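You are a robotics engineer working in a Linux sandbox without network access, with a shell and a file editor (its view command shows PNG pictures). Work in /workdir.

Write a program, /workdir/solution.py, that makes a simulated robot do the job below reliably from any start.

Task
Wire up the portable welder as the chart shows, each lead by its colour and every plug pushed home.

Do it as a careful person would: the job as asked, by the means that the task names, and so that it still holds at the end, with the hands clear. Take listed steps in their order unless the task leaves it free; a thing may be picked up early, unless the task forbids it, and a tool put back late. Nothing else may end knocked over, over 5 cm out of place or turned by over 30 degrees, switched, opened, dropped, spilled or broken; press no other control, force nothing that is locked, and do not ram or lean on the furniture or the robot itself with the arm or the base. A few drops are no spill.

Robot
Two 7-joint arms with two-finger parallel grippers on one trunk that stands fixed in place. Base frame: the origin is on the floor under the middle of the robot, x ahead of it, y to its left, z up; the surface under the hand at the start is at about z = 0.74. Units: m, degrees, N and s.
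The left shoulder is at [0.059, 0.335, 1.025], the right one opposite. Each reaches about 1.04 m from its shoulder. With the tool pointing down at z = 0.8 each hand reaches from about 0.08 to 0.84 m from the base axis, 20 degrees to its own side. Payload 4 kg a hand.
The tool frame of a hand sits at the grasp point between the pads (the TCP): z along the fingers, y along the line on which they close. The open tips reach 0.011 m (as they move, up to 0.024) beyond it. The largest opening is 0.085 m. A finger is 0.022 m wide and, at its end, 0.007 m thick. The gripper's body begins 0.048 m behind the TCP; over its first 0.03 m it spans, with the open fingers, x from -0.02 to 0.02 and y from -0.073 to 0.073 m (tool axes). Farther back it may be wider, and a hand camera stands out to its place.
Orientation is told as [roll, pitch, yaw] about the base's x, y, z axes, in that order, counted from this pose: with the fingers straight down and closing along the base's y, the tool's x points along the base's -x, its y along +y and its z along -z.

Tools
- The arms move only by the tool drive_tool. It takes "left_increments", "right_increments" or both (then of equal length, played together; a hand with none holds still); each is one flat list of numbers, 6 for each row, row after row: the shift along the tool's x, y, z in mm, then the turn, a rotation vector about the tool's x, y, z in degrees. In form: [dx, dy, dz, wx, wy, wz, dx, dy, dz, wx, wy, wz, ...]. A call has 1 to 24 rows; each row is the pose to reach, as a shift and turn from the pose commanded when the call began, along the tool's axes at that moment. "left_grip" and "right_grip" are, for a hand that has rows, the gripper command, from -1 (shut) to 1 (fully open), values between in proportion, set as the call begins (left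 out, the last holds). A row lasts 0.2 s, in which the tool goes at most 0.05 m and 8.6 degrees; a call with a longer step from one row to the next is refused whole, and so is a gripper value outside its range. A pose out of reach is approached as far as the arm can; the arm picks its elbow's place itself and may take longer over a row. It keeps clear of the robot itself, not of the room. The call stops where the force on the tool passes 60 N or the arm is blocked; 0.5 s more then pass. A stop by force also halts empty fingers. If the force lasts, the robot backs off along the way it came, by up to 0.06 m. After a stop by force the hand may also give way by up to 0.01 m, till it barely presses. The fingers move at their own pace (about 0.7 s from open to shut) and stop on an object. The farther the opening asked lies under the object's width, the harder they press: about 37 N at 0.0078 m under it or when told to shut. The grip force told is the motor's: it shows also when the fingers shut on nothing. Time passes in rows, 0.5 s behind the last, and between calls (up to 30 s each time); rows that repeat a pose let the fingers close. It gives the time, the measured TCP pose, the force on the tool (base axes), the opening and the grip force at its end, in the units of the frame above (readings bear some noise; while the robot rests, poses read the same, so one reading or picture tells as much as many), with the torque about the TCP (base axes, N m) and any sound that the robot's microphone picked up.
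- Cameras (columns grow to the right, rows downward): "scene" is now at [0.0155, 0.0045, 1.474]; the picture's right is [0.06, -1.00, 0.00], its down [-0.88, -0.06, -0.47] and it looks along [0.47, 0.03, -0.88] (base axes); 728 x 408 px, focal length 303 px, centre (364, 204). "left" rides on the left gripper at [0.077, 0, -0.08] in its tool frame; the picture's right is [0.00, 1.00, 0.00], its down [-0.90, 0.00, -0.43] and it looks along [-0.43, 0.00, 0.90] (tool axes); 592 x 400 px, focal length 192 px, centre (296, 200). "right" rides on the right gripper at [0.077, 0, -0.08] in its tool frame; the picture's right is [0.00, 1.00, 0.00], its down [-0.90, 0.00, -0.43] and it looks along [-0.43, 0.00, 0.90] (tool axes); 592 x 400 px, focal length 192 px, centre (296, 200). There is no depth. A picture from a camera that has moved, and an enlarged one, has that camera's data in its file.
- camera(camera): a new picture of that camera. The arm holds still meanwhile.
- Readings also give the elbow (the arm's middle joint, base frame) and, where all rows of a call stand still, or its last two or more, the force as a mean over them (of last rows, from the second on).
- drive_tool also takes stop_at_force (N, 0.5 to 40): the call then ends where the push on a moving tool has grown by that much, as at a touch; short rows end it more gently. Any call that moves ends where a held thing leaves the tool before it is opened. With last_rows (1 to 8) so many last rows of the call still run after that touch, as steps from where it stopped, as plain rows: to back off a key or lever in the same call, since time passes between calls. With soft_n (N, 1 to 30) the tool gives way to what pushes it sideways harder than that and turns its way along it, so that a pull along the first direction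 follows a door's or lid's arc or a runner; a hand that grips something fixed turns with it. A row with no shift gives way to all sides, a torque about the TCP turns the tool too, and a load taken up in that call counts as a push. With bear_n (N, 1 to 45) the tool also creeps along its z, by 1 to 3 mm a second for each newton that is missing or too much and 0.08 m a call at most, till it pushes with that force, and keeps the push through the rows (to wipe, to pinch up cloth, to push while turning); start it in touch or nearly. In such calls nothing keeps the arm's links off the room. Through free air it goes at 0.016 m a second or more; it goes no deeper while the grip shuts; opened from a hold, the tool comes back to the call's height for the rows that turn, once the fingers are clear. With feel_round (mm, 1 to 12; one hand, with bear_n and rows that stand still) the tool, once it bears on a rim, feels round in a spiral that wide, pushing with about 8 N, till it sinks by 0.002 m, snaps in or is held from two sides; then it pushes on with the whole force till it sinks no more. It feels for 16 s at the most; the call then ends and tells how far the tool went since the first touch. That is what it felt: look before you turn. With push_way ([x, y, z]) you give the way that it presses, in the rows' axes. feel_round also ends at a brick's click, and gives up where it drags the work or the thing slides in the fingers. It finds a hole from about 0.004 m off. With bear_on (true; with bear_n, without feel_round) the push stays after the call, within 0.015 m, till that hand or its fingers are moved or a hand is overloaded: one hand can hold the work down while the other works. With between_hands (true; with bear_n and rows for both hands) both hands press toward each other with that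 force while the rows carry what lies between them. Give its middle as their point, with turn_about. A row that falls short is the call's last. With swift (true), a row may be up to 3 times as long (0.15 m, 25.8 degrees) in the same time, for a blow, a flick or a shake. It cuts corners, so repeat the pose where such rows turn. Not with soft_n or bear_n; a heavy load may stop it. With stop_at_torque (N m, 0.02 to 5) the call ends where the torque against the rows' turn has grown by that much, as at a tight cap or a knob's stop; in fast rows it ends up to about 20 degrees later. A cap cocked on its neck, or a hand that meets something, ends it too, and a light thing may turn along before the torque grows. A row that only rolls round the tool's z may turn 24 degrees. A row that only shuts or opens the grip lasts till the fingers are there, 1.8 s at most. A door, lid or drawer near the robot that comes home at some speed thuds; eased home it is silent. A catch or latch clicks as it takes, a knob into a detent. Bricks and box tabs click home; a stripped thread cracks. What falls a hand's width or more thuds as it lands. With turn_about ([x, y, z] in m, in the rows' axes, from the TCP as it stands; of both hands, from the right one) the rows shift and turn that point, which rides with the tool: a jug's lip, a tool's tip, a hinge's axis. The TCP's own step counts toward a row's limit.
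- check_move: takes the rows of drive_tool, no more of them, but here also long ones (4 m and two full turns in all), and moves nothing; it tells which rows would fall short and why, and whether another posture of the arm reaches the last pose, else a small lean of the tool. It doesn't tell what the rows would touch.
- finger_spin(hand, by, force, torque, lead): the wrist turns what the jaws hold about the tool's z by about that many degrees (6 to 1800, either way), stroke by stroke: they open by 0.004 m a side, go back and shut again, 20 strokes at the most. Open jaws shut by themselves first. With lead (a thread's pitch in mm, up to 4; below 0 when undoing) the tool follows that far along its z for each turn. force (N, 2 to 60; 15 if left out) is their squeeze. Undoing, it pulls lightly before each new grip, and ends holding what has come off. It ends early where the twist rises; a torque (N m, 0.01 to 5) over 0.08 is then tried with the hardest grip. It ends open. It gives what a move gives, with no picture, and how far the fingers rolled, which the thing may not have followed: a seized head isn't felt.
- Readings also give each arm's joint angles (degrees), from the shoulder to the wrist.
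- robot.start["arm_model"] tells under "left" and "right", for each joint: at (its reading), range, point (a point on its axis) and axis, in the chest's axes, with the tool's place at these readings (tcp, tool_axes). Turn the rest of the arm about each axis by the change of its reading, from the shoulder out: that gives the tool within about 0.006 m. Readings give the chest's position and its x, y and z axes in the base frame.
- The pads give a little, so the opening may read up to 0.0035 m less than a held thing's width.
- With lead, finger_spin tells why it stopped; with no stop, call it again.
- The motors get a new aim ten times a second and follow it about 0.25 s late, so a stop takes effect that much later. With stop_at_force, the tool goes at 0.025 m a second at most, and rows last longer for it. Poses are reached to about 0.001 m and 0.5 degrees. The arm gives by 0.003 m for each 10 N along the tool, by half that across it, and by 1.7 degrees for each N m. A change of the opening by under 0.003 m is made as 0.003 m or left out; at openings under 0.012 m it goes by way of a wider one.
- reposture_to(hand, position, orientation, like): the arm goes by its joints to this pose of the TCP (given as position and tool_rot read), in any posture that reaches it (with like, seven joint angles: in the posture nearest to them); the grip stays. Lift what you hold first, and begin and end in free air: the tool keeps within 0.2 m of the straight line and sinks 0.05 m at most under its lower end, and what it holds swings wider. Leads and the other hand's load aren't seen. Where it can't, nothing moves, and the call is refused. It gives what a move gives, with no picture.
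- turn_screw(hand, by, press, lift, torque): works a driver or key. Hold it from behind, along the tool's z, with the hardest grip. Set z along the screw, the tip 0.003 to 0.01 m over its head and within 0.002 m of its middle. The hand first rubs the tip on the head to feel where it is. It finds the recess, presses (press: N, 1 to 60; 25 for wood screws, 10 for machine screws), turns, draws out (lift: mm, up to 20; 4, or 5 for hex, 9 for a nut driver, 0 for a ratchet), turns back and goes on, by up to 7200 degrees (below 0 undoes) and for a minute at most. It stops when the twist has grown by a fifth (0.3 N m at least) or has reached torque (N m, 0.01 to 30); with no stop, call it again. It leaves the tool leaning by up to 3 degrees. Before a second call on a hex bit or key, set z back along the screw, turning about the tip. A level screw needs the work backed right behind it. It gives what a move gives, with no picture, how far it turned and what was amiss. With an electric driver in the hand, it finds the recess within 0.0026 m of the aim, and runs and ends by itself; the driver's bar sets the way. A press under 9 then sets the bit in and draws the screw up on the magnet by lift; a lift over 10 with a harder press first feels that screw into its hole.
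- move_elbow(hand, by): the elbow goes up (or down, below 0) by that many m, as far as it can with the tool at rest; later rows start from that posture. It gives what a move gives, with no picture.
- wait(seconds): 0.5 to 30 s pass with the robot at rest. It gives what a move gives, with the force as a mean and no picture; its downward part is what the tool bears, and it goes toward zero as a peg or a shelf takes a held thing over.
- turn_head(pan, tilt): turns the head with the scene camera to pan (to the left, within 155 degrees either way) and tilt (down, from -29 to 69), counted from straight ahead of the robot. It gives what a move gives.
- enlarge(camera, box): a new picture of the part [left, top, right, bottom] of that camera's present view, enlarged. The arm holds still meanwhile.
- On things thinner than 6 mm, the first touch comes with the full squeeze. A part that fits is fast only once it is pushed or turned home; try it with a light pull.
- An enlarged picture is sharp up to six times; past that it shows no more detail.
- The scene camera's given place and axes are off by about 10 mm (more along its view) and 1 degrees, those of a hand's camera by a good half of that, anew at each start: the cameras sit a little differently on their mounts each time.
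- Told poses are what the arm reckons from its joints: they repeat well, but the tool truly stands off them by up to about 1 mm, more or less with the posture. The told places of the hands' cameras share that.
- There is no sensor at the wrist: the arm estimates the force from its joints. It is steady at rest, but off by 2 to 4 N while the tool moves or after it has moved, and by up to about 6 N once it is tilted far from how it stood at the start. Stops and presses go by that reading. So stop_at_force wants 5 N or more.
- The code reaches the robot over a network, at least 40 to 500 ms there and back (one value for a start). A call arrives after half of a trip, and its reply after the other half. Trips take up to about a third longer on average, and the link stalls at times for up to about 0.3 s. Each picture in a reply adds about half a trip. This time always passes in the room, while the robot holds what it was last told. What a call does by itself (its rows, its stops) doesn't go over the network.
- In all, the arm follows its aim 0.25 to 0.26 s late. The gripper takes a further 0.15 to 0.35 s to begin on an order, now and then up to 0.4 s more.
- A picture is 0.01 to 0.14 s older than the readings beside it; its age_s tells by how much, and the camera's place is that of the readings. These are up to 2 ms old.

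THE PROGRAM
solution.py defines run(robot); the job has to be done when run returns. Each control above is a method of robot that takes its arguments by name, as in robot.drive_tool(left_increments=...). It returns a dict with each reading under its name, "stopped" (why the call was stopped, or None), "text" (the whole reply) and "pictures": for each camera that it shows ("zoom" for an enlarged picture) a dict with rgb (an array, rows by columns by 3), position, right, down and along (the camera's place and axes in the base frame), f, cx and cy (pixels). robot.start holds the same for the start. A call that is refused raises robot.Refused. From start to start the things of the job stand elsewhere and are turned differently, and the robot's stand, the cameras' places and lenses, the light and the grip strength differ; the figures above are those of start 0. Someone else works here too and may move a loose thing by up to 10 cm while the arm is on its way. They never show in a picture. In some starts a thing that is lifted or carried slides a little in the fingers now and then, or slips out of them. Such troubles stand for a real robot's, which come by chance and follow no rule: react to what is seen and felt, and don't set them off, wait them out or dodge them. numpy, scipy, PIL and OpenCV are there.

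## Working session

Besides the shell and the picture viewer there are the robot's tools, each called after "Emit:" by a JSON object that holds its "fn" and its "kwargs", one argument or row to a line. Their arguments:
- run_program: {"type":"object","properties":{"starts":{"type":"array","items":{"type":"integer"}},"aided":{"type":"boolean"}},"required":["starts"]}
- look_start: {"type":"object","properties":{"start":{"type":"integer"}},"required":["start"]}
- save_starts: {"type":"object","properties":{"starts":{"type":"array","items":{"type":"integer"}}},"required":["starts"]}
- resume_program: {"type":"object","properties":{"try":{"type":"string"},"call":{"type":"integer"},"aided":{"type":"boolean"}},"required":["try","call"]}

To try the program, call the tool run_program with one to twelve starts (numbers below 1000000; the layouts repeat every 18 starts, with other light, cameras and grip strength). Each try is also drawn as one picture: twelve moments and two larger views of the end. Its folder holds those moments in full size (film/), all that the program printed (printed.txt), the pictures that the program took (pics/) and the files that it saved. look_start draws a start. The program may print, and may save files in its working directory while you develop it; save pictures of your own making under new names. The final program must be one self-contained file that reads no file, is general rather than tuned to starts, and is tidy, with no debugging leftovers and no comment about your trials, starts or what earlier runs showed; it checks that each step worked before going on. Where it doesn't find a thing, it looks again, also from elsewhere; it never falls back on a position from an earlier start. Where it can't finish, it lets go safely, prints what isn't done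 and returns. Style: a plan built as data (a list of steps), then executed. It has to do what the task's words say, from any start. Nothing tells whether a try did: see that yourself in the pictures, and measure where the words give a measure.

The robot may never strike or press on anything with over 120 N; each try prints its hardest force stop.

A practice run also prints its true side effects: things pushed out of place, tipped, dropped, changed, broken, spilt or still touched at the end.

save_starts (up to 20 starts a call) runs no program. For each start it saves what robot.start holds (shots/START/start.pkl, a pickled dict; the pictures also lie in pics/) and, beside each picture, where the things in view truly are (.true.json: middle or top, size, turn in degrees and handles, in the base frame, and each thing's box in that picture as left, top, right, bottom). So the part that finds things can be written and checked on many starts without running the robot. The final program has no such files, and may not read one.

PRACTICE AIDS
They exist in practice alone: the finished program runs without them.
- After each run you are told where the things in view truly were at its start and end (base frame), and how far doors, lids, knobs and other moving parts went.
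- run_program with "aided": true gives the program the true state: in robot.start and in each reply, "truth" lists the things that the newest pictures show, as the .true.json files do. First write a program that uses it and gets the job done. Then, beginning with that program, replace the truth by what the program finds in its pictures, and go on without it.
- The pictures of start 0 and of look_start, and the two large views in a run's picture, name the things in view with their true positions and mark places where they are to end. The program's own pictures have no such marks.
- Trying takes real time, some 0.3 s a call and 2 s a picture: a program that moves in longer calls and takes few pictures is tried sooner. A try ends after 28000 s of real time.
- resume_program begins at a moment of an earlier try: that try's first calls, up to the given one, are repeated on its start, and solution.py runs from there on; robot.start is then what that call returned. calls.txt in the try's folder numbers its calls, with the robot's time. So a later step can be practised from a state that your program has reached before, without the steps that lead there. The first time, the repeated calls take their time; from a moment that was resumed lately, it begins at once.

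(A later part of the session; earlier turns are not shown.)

```bash
cd /workdir/dev; ls; wc -l p*.py; cat mk.sh; cat p1.py
```

```text
base.py
cal0.pkl
conv.py
dbg.py
e1.py
e2.py
e3.py
e4.py
e5.py
g1.py
kin.py
lg.py
lib.py
lv.py
map1.py
map2.py
mk.sh
mont.py
mv.py
off.py
old3
old4
p1.py
p2.py
p2b.py
p2c.py
p3.py
p4.py
p5.py
sh.py
sv.py
t1.py
t10.py
t11.py
t12.py
t13.py
t14.py
t15.py
t16.py
t17.py
t18.py
t19.py
t2.py
t20.py
t21.py
t22.py
t23.py
t24.py
t25.py
t26.py
t27.py
t28.py
t29.py
t3.py
t4.py
t5.py
t6.py
t7.py
t8.py
t9.py
tr.py
vis.py
x1.py
x2.py
  338 p1.py
  224 p2.py
  181 p2b.py
   39 p2c.py
  124 p3.py
  275 p4.py
  413 p5.py
 1594 total
cd /workdir/dev; cat p1.py p2.py p2c.py p2b.py p3.py p4.py p5.py > lib.py; cat lib.py dbg.py > ../solution.py; python3 -c "import ast;ast.parse(open('../solution.py').read())"
"""Wire up the portable welder: both plugs of each lead go into the sockets that the chart gives for its colour.

A plug is taken from above, across its body, and turned pin down so that the hand's camera looks
over it at the socket. The cameras are first calibrated on the sockets themselves.
"""
from contextlib import suppress
from dataclasses import dataclass
from itertools import combinations, islice, permutations, product

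import cv2
import numpy as np
from scipy.ndimage import gaussian_filter
from scipy.optimize import least_squares, linear_sum_assignment
from scipy.spatial.distance import cdist
from scipy.spatial.transform import Rotation as Rot

UP = np.array([0.0, 0.0, 1.0])
TOOL_DOWN = np.diag([-1.0, 1.0, -1.0])
HANDS = ("left", "right")
SIDE = {"left": 1.0, "right": -1.0}
ROUGH_TABLE = 0.74
rad = np.radians

# Plugs: a cylindrical body with a tapered boot behind it and a pin in front.
BODY_R, BODY_L, ROUNDING, PIN_R = 0.00685, 0.028, 0.001, 0.0029
BOOT_L, BOOT_R = 0.010, (0.004, 0.0027)
CORD_L, CORD_R, CORD_STEP = 0.42, 0.002, 0.006
PIN_L = {"battery": 0.0095, "lens": 0.0095, "stylus": 0.0297, "earth": 0.0297}
HUE = {"red": 0.0, "yellow": 45.0, "green": 127.0, "blue": 220.0}

# Devices: the sockets' height, and blocks (front, back, half width, height) about the sockets' middle.
# The welder's last block is the chart that stands behind it.
SOCKET_HEIGHT = {"welder": 0.0728, "battery": 0.0497, "lens": 0.0288, "stylus": 0.0408, "earth": 0.0408}
SOCKET_PITCH = 0.042
HOLE, WASHER = (0.0015, 0.0058), (0.008, 0.012)
CHART_DEVICES = ("battery", "lens", "stylus", "earth")
BLOCKS = {
    "welder": [(-0.028, 0.083, 0.092, 0.072), (-0.040, 0.0, 0.080, 0.048), (0.135, 0.30, 0.22, 0.27)],
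    "battery": [(-0.025, 0.086, 0.036, 0.050)],
    "lens": [(-0.025, 0.086, 0.036, 0.028), (0.045, 0.090, 0.038, 0.110)],
    "stylus": [(-0.025, 0.086, 0.036, 0.040), (0.035, 0.088, 0.038, 0.115)],
    "earth": [(-0.026, 0.085, 0.036, 0.014), (-0.020, 0.020, 0.020, 0.040)],
}

# The hand, in its tool frame: how far the pads reach and half their width; the arm's resting posture.
PAD_END, PAD_HALF = 0.024, 0.011
LIFT, PUSH, ATTEMPTS = 0.09, 26, 8
ROLLS = (0, 8, -8, 16, -16, 30, -30, 50, -50, 75, -75, 105, -105, 140, -140, 180)
TRUNK_GAP = 0.12
PARKED = rad([-36, 10, 0, 90, -8, 85, -52])

# How far a camera's place and turn, and the readings of the joints that carry it, may be off.
MOUNT_SPREAD = np.repeat([0.010, 0.015, 0.002], [3, 3, 7])
# From where each hand looks at the welder to calibrate its camera: offset, camera azimuth and tilt.
CALIBRATION_POSES = [((-0.03, 0, 0.17), 90, 0), ((-0.09, 0, 0.16), 0, 0), ((-0.03, 0, 0.16), -80, 0), ((-0.13, 0, 0.11), -20, 45)]


class Trouble(Exception):
    """A step could not be done this time."""


# ---------------------------------------------------------------- geometry

def unit(v):
    return v / np.maximum(np.linalg.norm(v, axis=-1, keepdims=True), 1e-12)


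def level(azimuth):
    return np.array([np.cos(azimuth), np.sin(azimuth), 0.0])


def turn(rotvec):
    return Rot.from_rotvec(rotvec).as_matrix()


def tool_axes(camera_azimuth, tilt=0.0):
    """The fingers point down, tilted toward the side on which the camera rides (degrees)."""
    way, tilt = level(rad(camera_azimuth)), rad(tilt)
    x, z = np.cos(tilt) * way + np.sin(tilt) * UP, np.sin(tilt) * way - np.cos(tilt) * UP
    return np.stack([x, np.cross(z, x), z], 1)


def between(a, b, step, swing):
    """Poses from a (left out) to b, at most step metres and swing degrees apart."""
    spin = Rot.from_matrix(a[1].T @ b[1]).as_rotvec()
    count = int(np.ceil(max(np.linalg.norm(b[0] - a[0]) / step, np.linalg.norm(spin) / rad(swing), 1e-6)))
    return [(a[0] + (b[0] - a[0]) * t, a[1] @ turn(spin * t)) for t in np.arange(1, count + 1) / count]


def plane_grid(centre, half_x, half_y, step):
    x, y = (np.arange(-round(h / step), round(h / step) + 1) * step for h in (half_x, half_y))
    x, y = np.meshgrid(x, y, indexing="ij")
    return np.stack([x, y, 0 * x], -1) + centre


def set_right(pose, hinges, offsets):
    """A told pose, corrected for small offsets in the readings of the joints whose points and axes are hinges."""
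    points, axes = hinges
    return pose[0] + offsets @ np.cross(axes, pose[0] - points), turn(offsets @ axes) @ pose[1]


class Chain:
    """Forward and inverse kinematics of one arm, for many postures at once."""

    def __init__(self, model, chest):
        self.at = rad(model["at"])
        self.low, self.high = rad(model["range"]).T
        self.points, self.axes = np.array(model["point"]) + chest, unit(np.array(model["axis"], float))
        self.tcp = np.array(model["tcp"]) + chest
        self.tool = Rot.from_matrix(np.array(model["tool_axes"]).T).as_matrix()

    def forward(self, q):
        rot, shift, points, axes = np.tile(np.eye(3), (len(q), 1, 1)), np.zeros((len(q), 3)), [], []
        for i, (point, axis) in enumerate(zip(self.points, self.axes)):
            points.append(rot @ point + shift)
            axes.append(rot @ axis)
            rot = rot @ turn((q[:, i] - self.at[i])[:, None] * axis)
            shift = points[-1] - rot @ point
        return rot @ self.tcp + shift, rot @ self.tool, np.stack(points, 1), np.stack(axes, 1)

    def solve(self, q, position, axes, rounds=30):
        """Postures near q that reach the pose, how far each misses it, and the places of their joints.

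        Like the robot, it takes the shortest way and swings the elbow only to keep it off the trunk.
        """
        for _ in range(rounds + 1):
            tcp, rot, points, ways = self.forward(q)
            miss = np.concatenate([position - tcp, 0.3 * Rot.from_matrix(axes @ rot.transpose(0, 2, 1)).as_rotvec()], 1)
            jac = np.concatenate([np.cross(ways, tcp[:, None] - points), 0.3 * ways], 2)
            inverse = jac @ np.linalg.inv(jac.transpose(0, 2, 1) @ jac + 1e-4 * np.eye(6))
            step, elbow = (inverse @ miss[..., None])[..., 0], points[:, 3] * [1, 1, 0]
            outward = (np.cross(ways, points[:, 3:4] - points) @ unit(elbow)[..., None])[..., 0] * (np.arange(7) < 3)
            swing = outward - (inverse @ (jac.transpose(0, 2, 1) @ outward[..., None]))[..., 0]
            lack = np.maximum(TRUNK_GAP - np.linalg.norm(elbow, axis=1) - (outward * step).sum(1), 0)
            step += swing * (lack / ((swing * outward).sum(1) + 1e-3))[:, None]
            q = np.clip(q + step * np.minimum(1, 0.4 / (np.abs(step).max(1, keepdims=True) + 1e-9)), self.low, self.high)
        return q, np.linalg.norm(miss, axis=1), points

    def margin(self, q):
        return np.degrees(np.minimum(q - self.low, self.high - q).min(-1))


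# ---------------------------------------------------------------- pictures

class View:
    """One picture. Its camera's pose is the told one, corrected by that camera's entry in mounts.

    A mount is the camera's shift and turn in its own axes, and the offsets of the joints that carry it.
    """

    def __init__(self, picture, camera, mounts, hinges=np.zeros((2, 7, 3))):
        self.rgb, self.camera, self.mounts, self.hinges = picture["rgb"], camera, mounts, hinges
        self.f, self.centre = picture["f"], np.array([picture["cx"], picture["cy"]]) - 0.5
        axes = np.stack([picture[k] for k in ("right", "down", "along")], 1)
        self.told = np.array(picture["position"]), Rot.from_matrix(axes).as_matrix()
        self.maps, self.last = {}, (None, None)

    def pose(self, mount=None):
        mount = self.mounts[self.camera] if mount is None else mount
        if mount is not self.last[0]:
            place, axes = set_right(self.told, self.hinges, mount[6:])
            self.last = mount, (place + axes @ mount[:3], axes @ turn(mount[3:6]))
        return self.last[1]

    def project(self, points, mount=None):
        place, axes = self.pose(mount)
        local = (points - place) @ axes
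        return self.centre + self.f * local[..., :2] / np.maximum(local[..., 2:], 1e-3)

    def ray(self, pixels):
        place, axes = self.pose()
        flat = (np.asarray(pixels, float) - self.centre) / self.f
        return place, unit(np.concatenate([flat, np.ones_like(flat[..., :1])], -1) @ axes.T)

    def at_height(self, pixels, z):
        place, way = self.ray(pixels)
        return place + way * (z - place[2]) / np.minimum(way[..., 2:], -1e-3)

    def pixel_size(self, point):
        place, axes = self.pose()
        return max((point - place) @ axes[:, 2], 1e-3) / self.f

    def inside(self, pixels):
        return np.all((pixels >= 0) & (pixels <= np.array(self.rgb.shape[1::-1]) - 1), -1)

    def read(self, pixels, image=None):
        image = self.rgb.astype(np.float32) if image is None else image
        flat = np.clip(pixels, -1, 2000).astype(np.float32).reshape(-1, pixels.shape[-2], 2)
        values = cv2.remap(image, flat, None, cv2.INTER_LINEAR, borderMode=cv2.BORDER_REPLICATE)
        return values.reshape(pixels.shape[:-1] + image.shape[2:])

    def likeness(self, colour):
        """For each pixel, from 0 to 1, how much it looks like that lead's plastic."""
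        if colour not in self.maps:
            smooth = cv2.GaussianBlur(self.rgb.astype(np.float32), (0, 0), 0.7)
            hue, saturation, value = cv2.split(cv2.cvtColor(smooth, cv2.COLOR_RGB2HSV))
            off = np.abs((hue - HUE[colour] + 180) % 360 - 180) / (24.0 if colour in ("green", "blue") else 12.0)
            self.maps[colour] = (np.clip(2.0 - 1.5 * off, 0, 1) * np.clip((saturation - 0.33) / 0.14, 0, 1)
                                 * np.clip((saturation * value - 10) / 10, 0, 1))
        return self.maps[colour]

    def strands(self, colour):
        """For each pixel, from 0 to 1, how much of a thin cord of that colour lies over its background."""
        if ("strands", colour) not in self.maps:
            pure = unit(cv2.cvtColor(np.float32([[[HUE[colour], 0.8, 1]]]), cv2.COLOR_HSV2RGB))
            ground = unit(cv2.medianBlur(self.rgb, 21) + np.float32(20))
            seen = unit(cv2.GaussianBlur(self.rgb + np.float32(20), (0, 0), 0.9))
            seen, pure = (part - ground * (part * ground).sum(-1, keepdims=True) for part in (seen, pure))
            share = (seen * pure).sum(-1) / ((pure * pure).sum(-1) + 0.01)
            tint = np.clip(((unit(seen) * unit(pure)).sum(-1) - 0.75) / 0.15, 0, 1)
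            self.maps["strands", colour] = (np.tanh(4 * np.maximum(share - 0.03, 0)) * tint).astype(np.float32)
        return self.maps["strands", colour]

    def edges(self, blur):
        """The picture's edges, each as a vector at twice its normal's angle: thinned and then spread, or with no blur as they are."""
        if blur not in self.maps:
            gy, gx = np.gradient(cv2.GaussianBlur(np.log(self.rgb.astype(np.float32) + 50), (0, 0), 1.2), axis=(0, 1))
            double = ((gx + 1j * gy) ** 2).sum(-1)
            size, angle = np.sqrt(np.abs(double)).astype(np.float32), np.angle(double) / 2
            pixels, normals = np.dstack(np.indices(size.shape)[::-1]), np.dstack([np.cos(angle), np.sin(angle)])
            ahead, behind = self.read(pixels + normals, size), self.read(pixels - normals, size)
            if blur:
                strength = 2.5 * blur * (size >= np.maximum(ahead, behind)) * np.clip((size - 0.008) / 0.035, 0, 1)
            else:
                strength = size / (0.02 + cv2.dilate(size, np.ones((5, 5))))
            field = strength[..., None] * np.dstack([np.cos(2 * angle), np.sin(2 * angle)])
            self.maps[blur] = gaussian_filter(field, (blur, blur, 0)).astype(np.float32)
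        return self.maps[blur]

    def sample(self, image, points):
        """An image's values where the points in space are seen; zero outside the picture."""
        pixels = np.rint(self.project(points)).astype(int)
        inside = self.inside(pixels)
        pixels[~inside] = 0
        return image[pixels[..., 1], pixels[..., 0]] * inside

    def coloured(self, points, colour):
        return self.sample(self.likeness(colour), points)

    def blobs(self, colour):
        """The pixels in the middle of patches of that colour, and the patches' half widths."""
        mask = cv2.morphologyEx((self.likeness(colour) > 0.5).astype(np.uint8), cv2.MORPH_CLOSE, np.ones((3, 3)))
        width = cv2.GaussianBlur(cv2.distanceTransform(mask, cv2.DIST_L2, 5), (0, 0), 1.2)
        rows, columns = np.nonzero((width == cv2.dilate(width, np.ones((9, 9)))) & (width > 1.5))
        order = np.argsort(-width[rows, columns])
        return np.stack([columns, rows], 1)[order].astype(float), width[rows, columns][order]


# ---------------------------------------------------------------- sockets

def ring_peaks(view, centre, half_x, half_y, count):
    """The likeliest places, on the level plane through centre, of a washer with a hole in its middle."""
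    step = 0.0007
    grid = plane_grid(centre, half_x + 0.014, half_y + 0.014, step)
    pixels = view.project(grid)
    image = cv2.GaussianBlur(np.log(view.read(pixels) + 25), (0, 0), 1.0)
    gx, gy = np.gradient(image, axis=(0, 1))
    parts = [(gx * gx - gy * gy).sum(-1), (2 * gx * gy).sum(-1), (gx * gx + gy * gy).sum(-1)]
    parts = [p / np.sqrt(parts[2] + 1e-4) for p in parts]
    x, y = np.mgrid[-18:19, -18:19] * step
    radius, angle = np.hypot(x, y), 2 * np.arctan2(y, x)
    score = 0
    for low, high in ((0.002, 0.0055), (0.0085, 0.0118)):
        band = (radius > low) & (radius < high)
        cos, sin, total = (cv2.filter2D(p, -1, (band * k / band.sum()).astype(np.float32))
                           for p, k in zip(parts, (np.cos(angle), np.sin(angle), 1.0)))
        score = score + (cos + sin) / (total + 0.015)
    score = score * cv2.erode(view.inside(pixels).astype(np.uint8), np.ones((31, 31)), borderValue=0)
    rows, columns = np.nonzero((score == cv2.dilate(score, np.ones((21, 21)))) & (score > 0.45))
    return [grid[rows[i], columns[i]] for i in np.argsort(-score[rows, columns])[:count]]


def ring_centre(view, guess, bands=(HOLE, WASHER)):
    """The exact middle of a socket near guess, or None where the pattern in these bands is not concentric."""
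    centre = np.array(guess, float)
    for sharpness in (1, 3, 5, 7):
        grid = plane_grid(centre, 0.0135, 0.0135, 0.00025)
        image = cv2.GaussianBlur(np.log(view.read(view.project(grid)) + 25), (0, 0), 1.0)
        gx, gy = np.gradient(image, axis=(0, 1))
        dx, dy = (grid - centre)[..., 0], (grid - centre)[..., 1]
        radius = np.hypot(dx, dy) + 1e-9
        radial, energy = (gx * dx[..., None] + gy * dy[..., None]) / radius[..., None], gx * gx + gy * gy + 1e-12
        weight = ((radius > bands[0][0]) & (radius < bands[-1][1]))[..., None] * (radial ** 2 / energy) ** sharpness
        xx, xy, yy = (weight * gy * gy).sum(-1), -(weight * gx * gy).sum(-1), (weight * gx * gx).sum(-1)
        normal = np.array([[xx.sum(), xy.sum()], [xy.sum(), yy.sum()]]) + 1e-12 * np.eye(2)
        centre[:2] += np.linalg.solve(normal, [(xx * dx + xy * dy).sum(), (xy * dx + yy * dy).sum()])
    bins = (radius / 0.0004).astype(int)
    sizes = np.maximum(np.bincount(bins.ravel()), 1)
    profile = np.stack([np.bincount(bins.ravel(), radial[..., k].ravel()) / sizes for k in range(3)], -1)
    rings = [(radius > inner) & (radius < outer) for inner, outer in bands]
    shares = [(profile[bins[ring]] ** 2).sum() / energy[ring].sum() for ring in rings]
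    return centre if min(shares) > 0.2 and np.mean(shares) > 0.43 else None


def find_sockets(view, centre, half_x, half_y, count=14):
    found = (ring_centre(view, guess) for guess in ring_peaks(view, centre, half_x, half_y, count))
    return [place for place in found if place is not None]


def socket_row(places):
    """Four of the places that stand in a line at the welder's pitch, from left to right, or None."""
    for first in places:
        for last in places:
            if first[1] > last[1] and abs(np.linalg.norm(last - first) / (3 * SOCKET_PITCH) - 1) < 0.12:
                wanted = np.linspace(first, last, 4)
                row = np.array([min(places, key=lambda p: np.linalg.norm(p - w)) for w in wanted])
                if np.abs(row - wanted).max() < 0.003:
                    return row
    return None


def adjust(mounts, points, sightings):
    """Fit the cameras' mounts (in place) and the points to sightings (view, point's index, pixel).

    Gives the points and by how much each sighting misses, in metres.
    """
    cameras = list(mounts)
    groups = {}
    for number, (view, _, _) in enumerate(sightings):
        groups.setdefault(view, []).append(number)
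    index, pixels = np.array([s[1] for s in sightings]), np.array([s[2] for s in sightings])
    sizes = np.array([view.pixel_size(points[i]) for view, i, _ in sightings])[:, None]

    def split(x):
        return x[:-points.size].reshape(len(cameras), -1), x[-points.size:].reshape(-1, 3)

    def residuals(x):
        (trial, places), seen = split(x), np.zeros_like(pixels)
        for view, numbers in groups.items():
            seen[numbers] = view.project(places[index[numbers]], trial[cameras.index(view.camera)])
        return np.concatenate([((seen - pixels) * sizes).ravel() / 0.0003, (trial / MOUNT_SPREAD).ravel(),
                               (places - points).ravel() / 0.03])

    start = np.concatenate([np.ravel([mounts[c] for c in cameras]), points.ravel()])
    fit = least_squares(residuals, start, loss="soft_l1", x_scale=0.001)
    fitted, places = split(fit.x)
    mounts.update(zip(cameras, fitted))
    return places, np.linalg.norm(fit.fun[:pixels.size].reshape(-1, 2), axis=1) * 0.0003
```

```bash
cd /workdir/dev; cat p2.py p2c.py
```

```text
# ---------------------------------------------------------------- plugs

FRONT = 15


@dataclass
class Plug:
    """The middle of a plug's body and the way that its pin points."""
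    colour: str
    centre: np.ndarray
    way: np.ndarray

    def at(self, along):
        return self.centre + np.multiply.outer(along, self.way)

    def seen_from(self, pose):
        return Plug(self.colour, (self.centre - pose[0]) @ pose[1], self.way @ pose[1])

    def carried_to(self, pose):
        return Plug(self.colour, pose[0] + pose[1] @ self.centre, pose[1] @ self.way)


def across(way):
    """Two unit vectors at right angles to way and to each other; the first is level."""
    first = unit(np.cross(way, UP) + [0.0, 1e-9, 0.0])
    return first, np.cross(way, first)


def resemblance(view, colour, centres, ways):
    """For many poses, how well a plug's body and boot would explain the picture: up to 1."""
    sight = unit(centres - view.pose()[0])
    side = unit(np.cross(ways, sight))
    ahead, end_on = np.cross(sight, side), np.abs((ways * sight).sum(-1))[:, None]
    half, cap = BODY_L / 2 * np.sqrt(1.0001 - end_on ** 2), BODY_R * end_on

    def mean(spots):
        """Each spot: so many half lengths, end caps and millimetres ahead, and so many millimetres aside."""
        halves, caps, more, aside = np.array(spots).T
        along = halves * half + caps * cap + 0.001 * more
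        points = centres[:, None] + along[..., None] * ahead[:, None] + 0.001 * aside[:, None] * side[:, None]
        return view.coloured(points, colour).mean(1)

    body = mean([(s, 0.6 * s, -2 * s, t) for s in (-1, -0.4, 0.4, 1) for t in (-4.8, 0, 4.8)])
    boot = mean([(-1, -1, more, 0) for more in (-1, -4, -7)])
    beside = mean([(s, 0, 0, t) for s in (-0.9, 0, 0.9) for t in (-10, 10)])
    before = mean([(1, 1, 3, 0), (1, 0.7, 3, -5), (1, 0.7, 3, 5)])
    behind = mean([(-1, -0.5, -4, t) for t in (-6.5, 6.5)])
    return body * (0.7 + 0.3 * boot) - beside - 0.7 * before - 0.4 * behind


def agreement(views, colour, centres, ways):
    """The resemblance over several pictures; the best two count most, as others may be blocked."""
    scores = -np.sort(-np.clip([resemblance(view, colour, centres, ways) for view in views], 0, 1), axis=0)
    return scores[0] if len(views) == 1 else (scores[0] + scores[1]) / 2 + 0.25 * scores[2:3].sum(0)


def search_pose(views, plug, reach, swing, settle):
    """The pose near that of plug which agrees best with the pictures, and its score.

    settle turns tried centres and ways into possible ones, and gives a bonus for each.
    """
    random, centres, ways = np.random.default_rng(0), plug.centre[None], plug.way[None]
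    for shrink, count in ((1.0, 2000), (0.5, 800), (0.25, 600), (0.12, 400)):
        parents = random.integers(len(centres), size=count)
        centres, ways, bonus = settle(centres[parents] + random.normal(0, reach * shrink, (count, 3)),
                                      unit(ways[parents] + random.normal(0, min(swing, 0.6) * shrink if shrink < 1 else swing, (count, 3))))
        scores = agreement(views, plug.colour, centres, ways)
        best = np.argsort(-scores - bonus)[:20]
        centres, ways = centres[best], ways[best]
    return Plug(plug.colour, centres[0], ways[0]), scores[best[0]]


def above_table(table):
    """For search_pose: no plug is inside the table, and many lie flat on it."""
    def settle(centres, ways):
        flat = (np.arange(len(ways)) % 2 == 0) & (centres[:, 2] < table + 0.018)
        ways[flat] = unit(ways[flat] * [1, 1, 0])
        lowest = table + BODY_L / 2 * np.abs(ways[:, 2]) + BODY_R * np.sqrt(1.0001 - ways[:, 2] ** 2)
        centres[:, 2] = np.where(flat, lowest, np.maximum(centres[:, 2], lowest))
        return centres, ways, 0.05 * flat
    return settle


def plug_shape(pin=None):
    """The edges by which a plug is known: arcs (place, radius, rounding, angles) and flanks (places, radii).

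    Without a pin it is the coloured part's outline, of which the first FRONT points are the body's front.
    With a pin's length it is what the hand's camera sees of a plug between the pads.
    """
    back, boot = -BODY_L / 2, np.linspace(0.6, 0.95, 3)
    arcs = [(BODY_L / 2 - ROUNDING, BODY_R, ROUNDING, np.linspace(20, 160, FRONT))]
    flanks = [(back - BOOT_L * boot, np.interp(boot, (0, 1), BOOT_R))]
    if pin is None:
        return (arcs + [(back + ROUNDING, BODY_R, ROUNDING, -np.r_[10:41:10, 140:171:10])],
                flanks + [(np.linspace(-0.012, 0.012, 10), np.full(10, BODY_R))])
    arcs += [(back + ROUNDING, BODY_R, ROUNDING, -np.r_[30:51:10, 130:151:10]),
             (back, BOOT_R[0], 0.0, np.linspace(20, 160, 6)), (back - BOOT_L, BOOT_R[1], 0.0, np.linspace(20, 160, 6))]
    if pin > BODY_L:
        arcs.append((BODY_L / 2 + pin - ROUNDING, PIN_R, ROUNDING, np.linspace(45, 135, 7)))
    return arcs, flanks + [(np.linspace(0.009, 0.013, 5), np.full(5, BODY_R))]


def outline(view, centres, ways, shape):
    """For many poses, points on the edges of the plug's shape and their outward normals in the picture."""
    (eye, axes), centres, ways = view.pose(), centres[:, None], ways[:, None]
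    side = unit(np.cross(ways, centres - eye))
    near, points, normals = np.cross(ways, side), [], []
    for along, radius, rounding, degrees in shape[0]:
        middle, angles = centres + along * ways, rad(degrees)[:, None]
        radial = np.cos(angles) * side + np.sin(angles) * near * np.sign(((middle - eye) * ways).sum(-1, keepdims=True))
        ring = middle + (radius - rounding) * radial
        out = unit(np.cross(np.cross(ways, radial), ring - eye))
        normals.append(out * np.sign((out * radial).sum(-1, keepdims=True)))
        points.append(ring + rounding * normals[-1])
    for (along, radii), sign in product(shape[1], (-1, 1)):
        lean = np.clip(radii[:, None] / np.abs(((centres - eye) * near).sum(-1, keepdims=True)), 0, 0.9)
        out = sign * np.sqrt(1 - lean ** 2) * side + lean * near
        points.append(centres + along[:, None] * ways + radii[:, None] * out)
        normals.append(out - np.polyfit(along, radii, 1)[0] * ways)
    return np.concatenate(points, 1), unit(np.concatenate(normals, 1) @ axes[:, :2])


def edge_support(view, centres, ways, shape, blur):
    """For many poses, the share of the shape's edges that run along edges in the picture."""
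    points, normals = outline(view, centres, ways, shape)
    field = view.read(view.project(points), view.edges(blur))
    along = (field[..., 0] + 1j * field[..., 1]) * (normals[..., 0] - 1j * normals[..., 1]) ** 2
    return np.minimum(along.real, 1).mean(1)


def edge_offsets(view, colour, pixels, normals, reach):
    """How far along each normal the plug's edge lies, in pixels, and whether there is one.

    The front arc mirrors its surroundings, so it need not show the plug's colour.
    """
    steps = np.arange(-round(2 * reach) - 6, round(2 * reach) + 7) / 2
    lines = pixels[:, None] + steps[:, None] * normals[:, None]
    profile, like = view.read(lines), view.read(lines, view.likeness(colour))
    slope = np.linalg.norm(profile[:, 7:-5] - profile[:, 5:-7], axis=-1)
    outside = np.minimum(like[:, 12:], like[:, 9:-3])
    drop = np.clip(np.maximum(like[:, :-12], like[:, 3:-9]) - outside, 0, 1)
    drop[:FRONT] = np.maximum(drop, 0.6 * (1 - outside))[:FRONT]
    merit = slope * drop * np.exp(-0.5 * (steps[6:-6] / reach) ** 2)
    rows, best = np.arange(len(lines)), np.clip(merit.argmax(1), 1, slope.shape[1] - 2)
    low, middle, high = (slope[rows, best + k] for k in (-1, 0, 1))
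    between_steps = np.clip(0.5 * (high - low) / np.maximum(2 * middle - low - high, 1e-3), -1, 1)
    return steps[6:-6][best] + between_steps / 2, (drop[rows, best] > 0.35) & (middle > 4) & view.inside(pixels)


def fit_plug(views, plug, spread, expected=None, reach=0.004):
    """Fit the plug's outline to the edges in the pictures. Gives it, and each picture's share of matched outline.

    spread, in the base frame, is how far the centre and the way may stray from the expected plug: two 3 x 3
    matrices that turn a difference into standard deviations.
    """
    expected = expected or plug
    for reach in np.geomspace(reach, 0.0006, 7):
        swings = np.array(across(plug.way))
        rows = [np.c_[spread[0], np.zeros((3, 2))], np.c_[np.zeros((3, 3)), spread[1] @ np.cross(swings, plug.way).T]]
        misses, shares = [spread[0] @ (expected.centre - plug.centre), spread[1] @ (expected.way - plug.way)], []
        for view in views:
            points, normals = (part[0] for part in outline(view, plug.centre[None], plug.way[None], plug_shape()))
            pixels, size = view.project(points), view.pixel_size(plug.centre)
            offsets, found = edge_offsets(view, plug.colour, pixels, normals, max(reach / size, 1.5))
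            moves = list(np.eye(3)) + [np.cross(swing, points - plug.centre) for swing in swings]
            slopes = np.stack([((view.project(points + 1e-5 * m) - pixels) * normals).sum(1) / 1e-5 for m in moves], 1)
            weight = found / (1 + (offsets / max(0.4 * reach / size, 0.8)) ** 2) / (1.0 + 0.0002 / size)
            rows.append(slopes * weight[:, None])
            misses.append(offsets * weight)
            shares.append(np.mean(found & (np.abs(offsets) < 0.8 + 0.0004 / size)))
        step = np.linalg.lstsq(np.concatenate(rows), np.concatenate(misses), rcond=None)[0]
        plug = Plug(plug.colour, plug.centre + step[:3], turn(step[3:] @ swings) @ plug.way)
    return plug, np.array(shares)


def fit_held(view, pose, held, pin):
    """The pose between the pads, in the tool frame, of a plug last known as held; and how well it fits."""
    random, slant, shape = np.random.default_rng(0), np.arctan2(-held.way[0], held.way[2]), plug_shape(pin)
    sight = unit((held.centre - (view.pose()[0] - pose[0]) @ pose[1]) * [1, 0, 1])
    basis, best = np.array([np.cross(sight, [0, 1, 0]), [0, 1, 0], sight]), np.zeros((1, 5))
    stages = [(1, 5, 6000), (0.4, 5, 3000), (0.2, 2.5, 2000), (0.08, 2.5, 1500)] + [(0.03, 0, 800)] * 4
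    for shrink, blur, count in stages:
        noise = random.normal(size=(count, 5)) * shrink * [0.005, 0.001, 0.004, 0.4, 0.08]
        one, other = best[random.integers(len(best), size=(2, count))]
        tried = one + noise + (blur == 0) * random.normal(size=(count, 1)) * (one - other)
        centres = pose[0] + (held.centre + tried[:, :3] @ basis) @ pose[1].T
        ways = unit(np.c_[-np.sin(slant + tried[:, 3]), held.way[1] + tried[:, 4], np.cos(slant + tried[:, 3])]) @ pose[1].T
        support = edge_support(view, centres, ways, shape, blur)
        coloured = 0.5 * resemblance(view, held.colour, centres, ways) if blur else 0
        order = np.argsort(0.004 * np.log1p((tried / [0.003, 0.002, 0.002, 0.15, 0.02]) ** 2).sum(1) - support - coloured)[:40]
        best = tried[order]
    return Plug(held.colour, centres[order[0]], ways[order[0]]).seen_from(pose), support[order[0]]


def in_line(view, a, b):
    return np.linalg.norm(view.project(a.centre) - view.project(b.centre)) * view.pixel_size(a.centre) < 0.009


def find_plugs(views, colour, table, known=()):
    """The plugs of that colour, other than the known ones, that two pictures or more show; the clearest first."""
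    heights, spots = table + BODY_R + np.arange(0, 0.14, 0.003), []
    for view in views:
        for pixel, width in zip(*view.blobs(colour)):
            line = view.at_height(pixel, heights[:, None])
            if 0.0033 < width * view.pixel_size(line[0]) < 0.012:
                cross = 0.003 * np.vstack([np.eye(3), -np.eye(3)])
                votes = sum(v.coloured(line[:, None] + cross, colour).mean(1) for v in views if v is not view)
                best = np.argmax(votes - 2 * (heights - table))
                if votes[best] > 0.6 and all(np.linalg.norm(line[best] - spot) > 0.005 for _, spot in spots):
                    spots.append((votes[best], line[best]))
    rough = [search_pose(views, Plug(colour, spot, UP), 0.006, 9.0, above_table(table))
             for _, spot in sorted(spots, key=lambda s: -s[0])[:16]]
    found, tried = list(known), [plug.centre for plug in known]
    for plug, score in sorted(rough, key=lambda r: -r[1]):
        if score > 0.55 and all(np.linalg.norm(plug.centre - centre) > 0.015 for centre in tried):
            tried.append(plug.centre)
            near = [view for view in views if resemblance(view, colour, plug.centre[None], plug.way[None])[0] > 0.2
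                    and not any(in_line(view, plug, other) for other in found)]
            plug, shares = fit_plug(near, plug, spread=(np.eye(3) / 0.002, np.eye(3) / 0.1))
            if np.sort(shares)[-2:].sum() > 1.0:
                found.append(plug)
    return found[len(known):]


# ---------------------------------------------------------------- cords

def trace_cord(views, plug, table):
    """Points CORD_STEP apart, from the plug's middle along its cord for as far as the pictures show that."""
    maps = [cv2.GaussianBlur(view.strands(plug.colour), (0, 0), 1.0) for view in views]
    random, count = np.random.default_rng(0), 900
    paths, scores = plug.at(-np.arange(0, BODY_L / 2 + BOOT_L + 0.001, CORD_STEP))[None], np.zeros(1)
    best = (0.0, paths[0])
    for _ in range(round(CORD_L / CORD_STEP) - 1):
        parents = np.arange(count) % len(paths)
        last, way = paths[parents, -1], unit(paths[parents, -1] - paths[parents, -2])
        points = last + CORD_STEP * unit(way + random.normal(0, 0.22, (count, 3)))
        points[:, 2] = np.maximum(points[:, 2], table + CORD_R)
        pixels = [view.project(points) for view in views]
        seen = np.sort([view.read(at, image) * view.inside(at) for view, at, image in zip(views, pixels, maps)], axis=0)
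        bend, aloft = np.linalg.norm(unit(points - last) - way, axis=1), np.minimum((points[:, 2] - table) / 0.012, 1)
        scores = scores[parents] + np.sqrt(seen[-1] * seen[-2]) + 0.3 * seen.sum(0) - 0.35 - 1.5 * bend ** 2 - 0.15 * aloft
        order = np.argsort(-scores)
        kept = order[np.sort(np.unique(np.rint(points[order] / 0.0012), axis=0, return_index=True)[1])[:80]]
        paths, scores = np.concatenate([paths[parents[kept]], points[kept, None]], 1), scores[kept]
        if scores[0] > best[0]:
            best = (scores[0], paths[0])
        elif scores[0] < best[0] - 4:
            break
    return best[1]


def finely(cords):
    """Points along the cords, a quarter of a step apart."""
    return np.concatenate([np.zeros((0, 3))] + [np.linspace(c[:-1], c[1:], 4, endpoint=False).reshape(-1, 3) for c in cords])


def lies_on(view, cords, upper, lower):
    """Whether the lead of the upper colour is the one that shows where the two cross."""
    points, others = finely(cords[upper]), finely(cords[lower])
    crossings = points[(cdist(view.project(points), view.project(others)) < 1.0).any(1)]
    return (view.sample(view.strands(upper), crossings) - view.sample(view.strands(lower), crossings)).sum() > 0.5
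```

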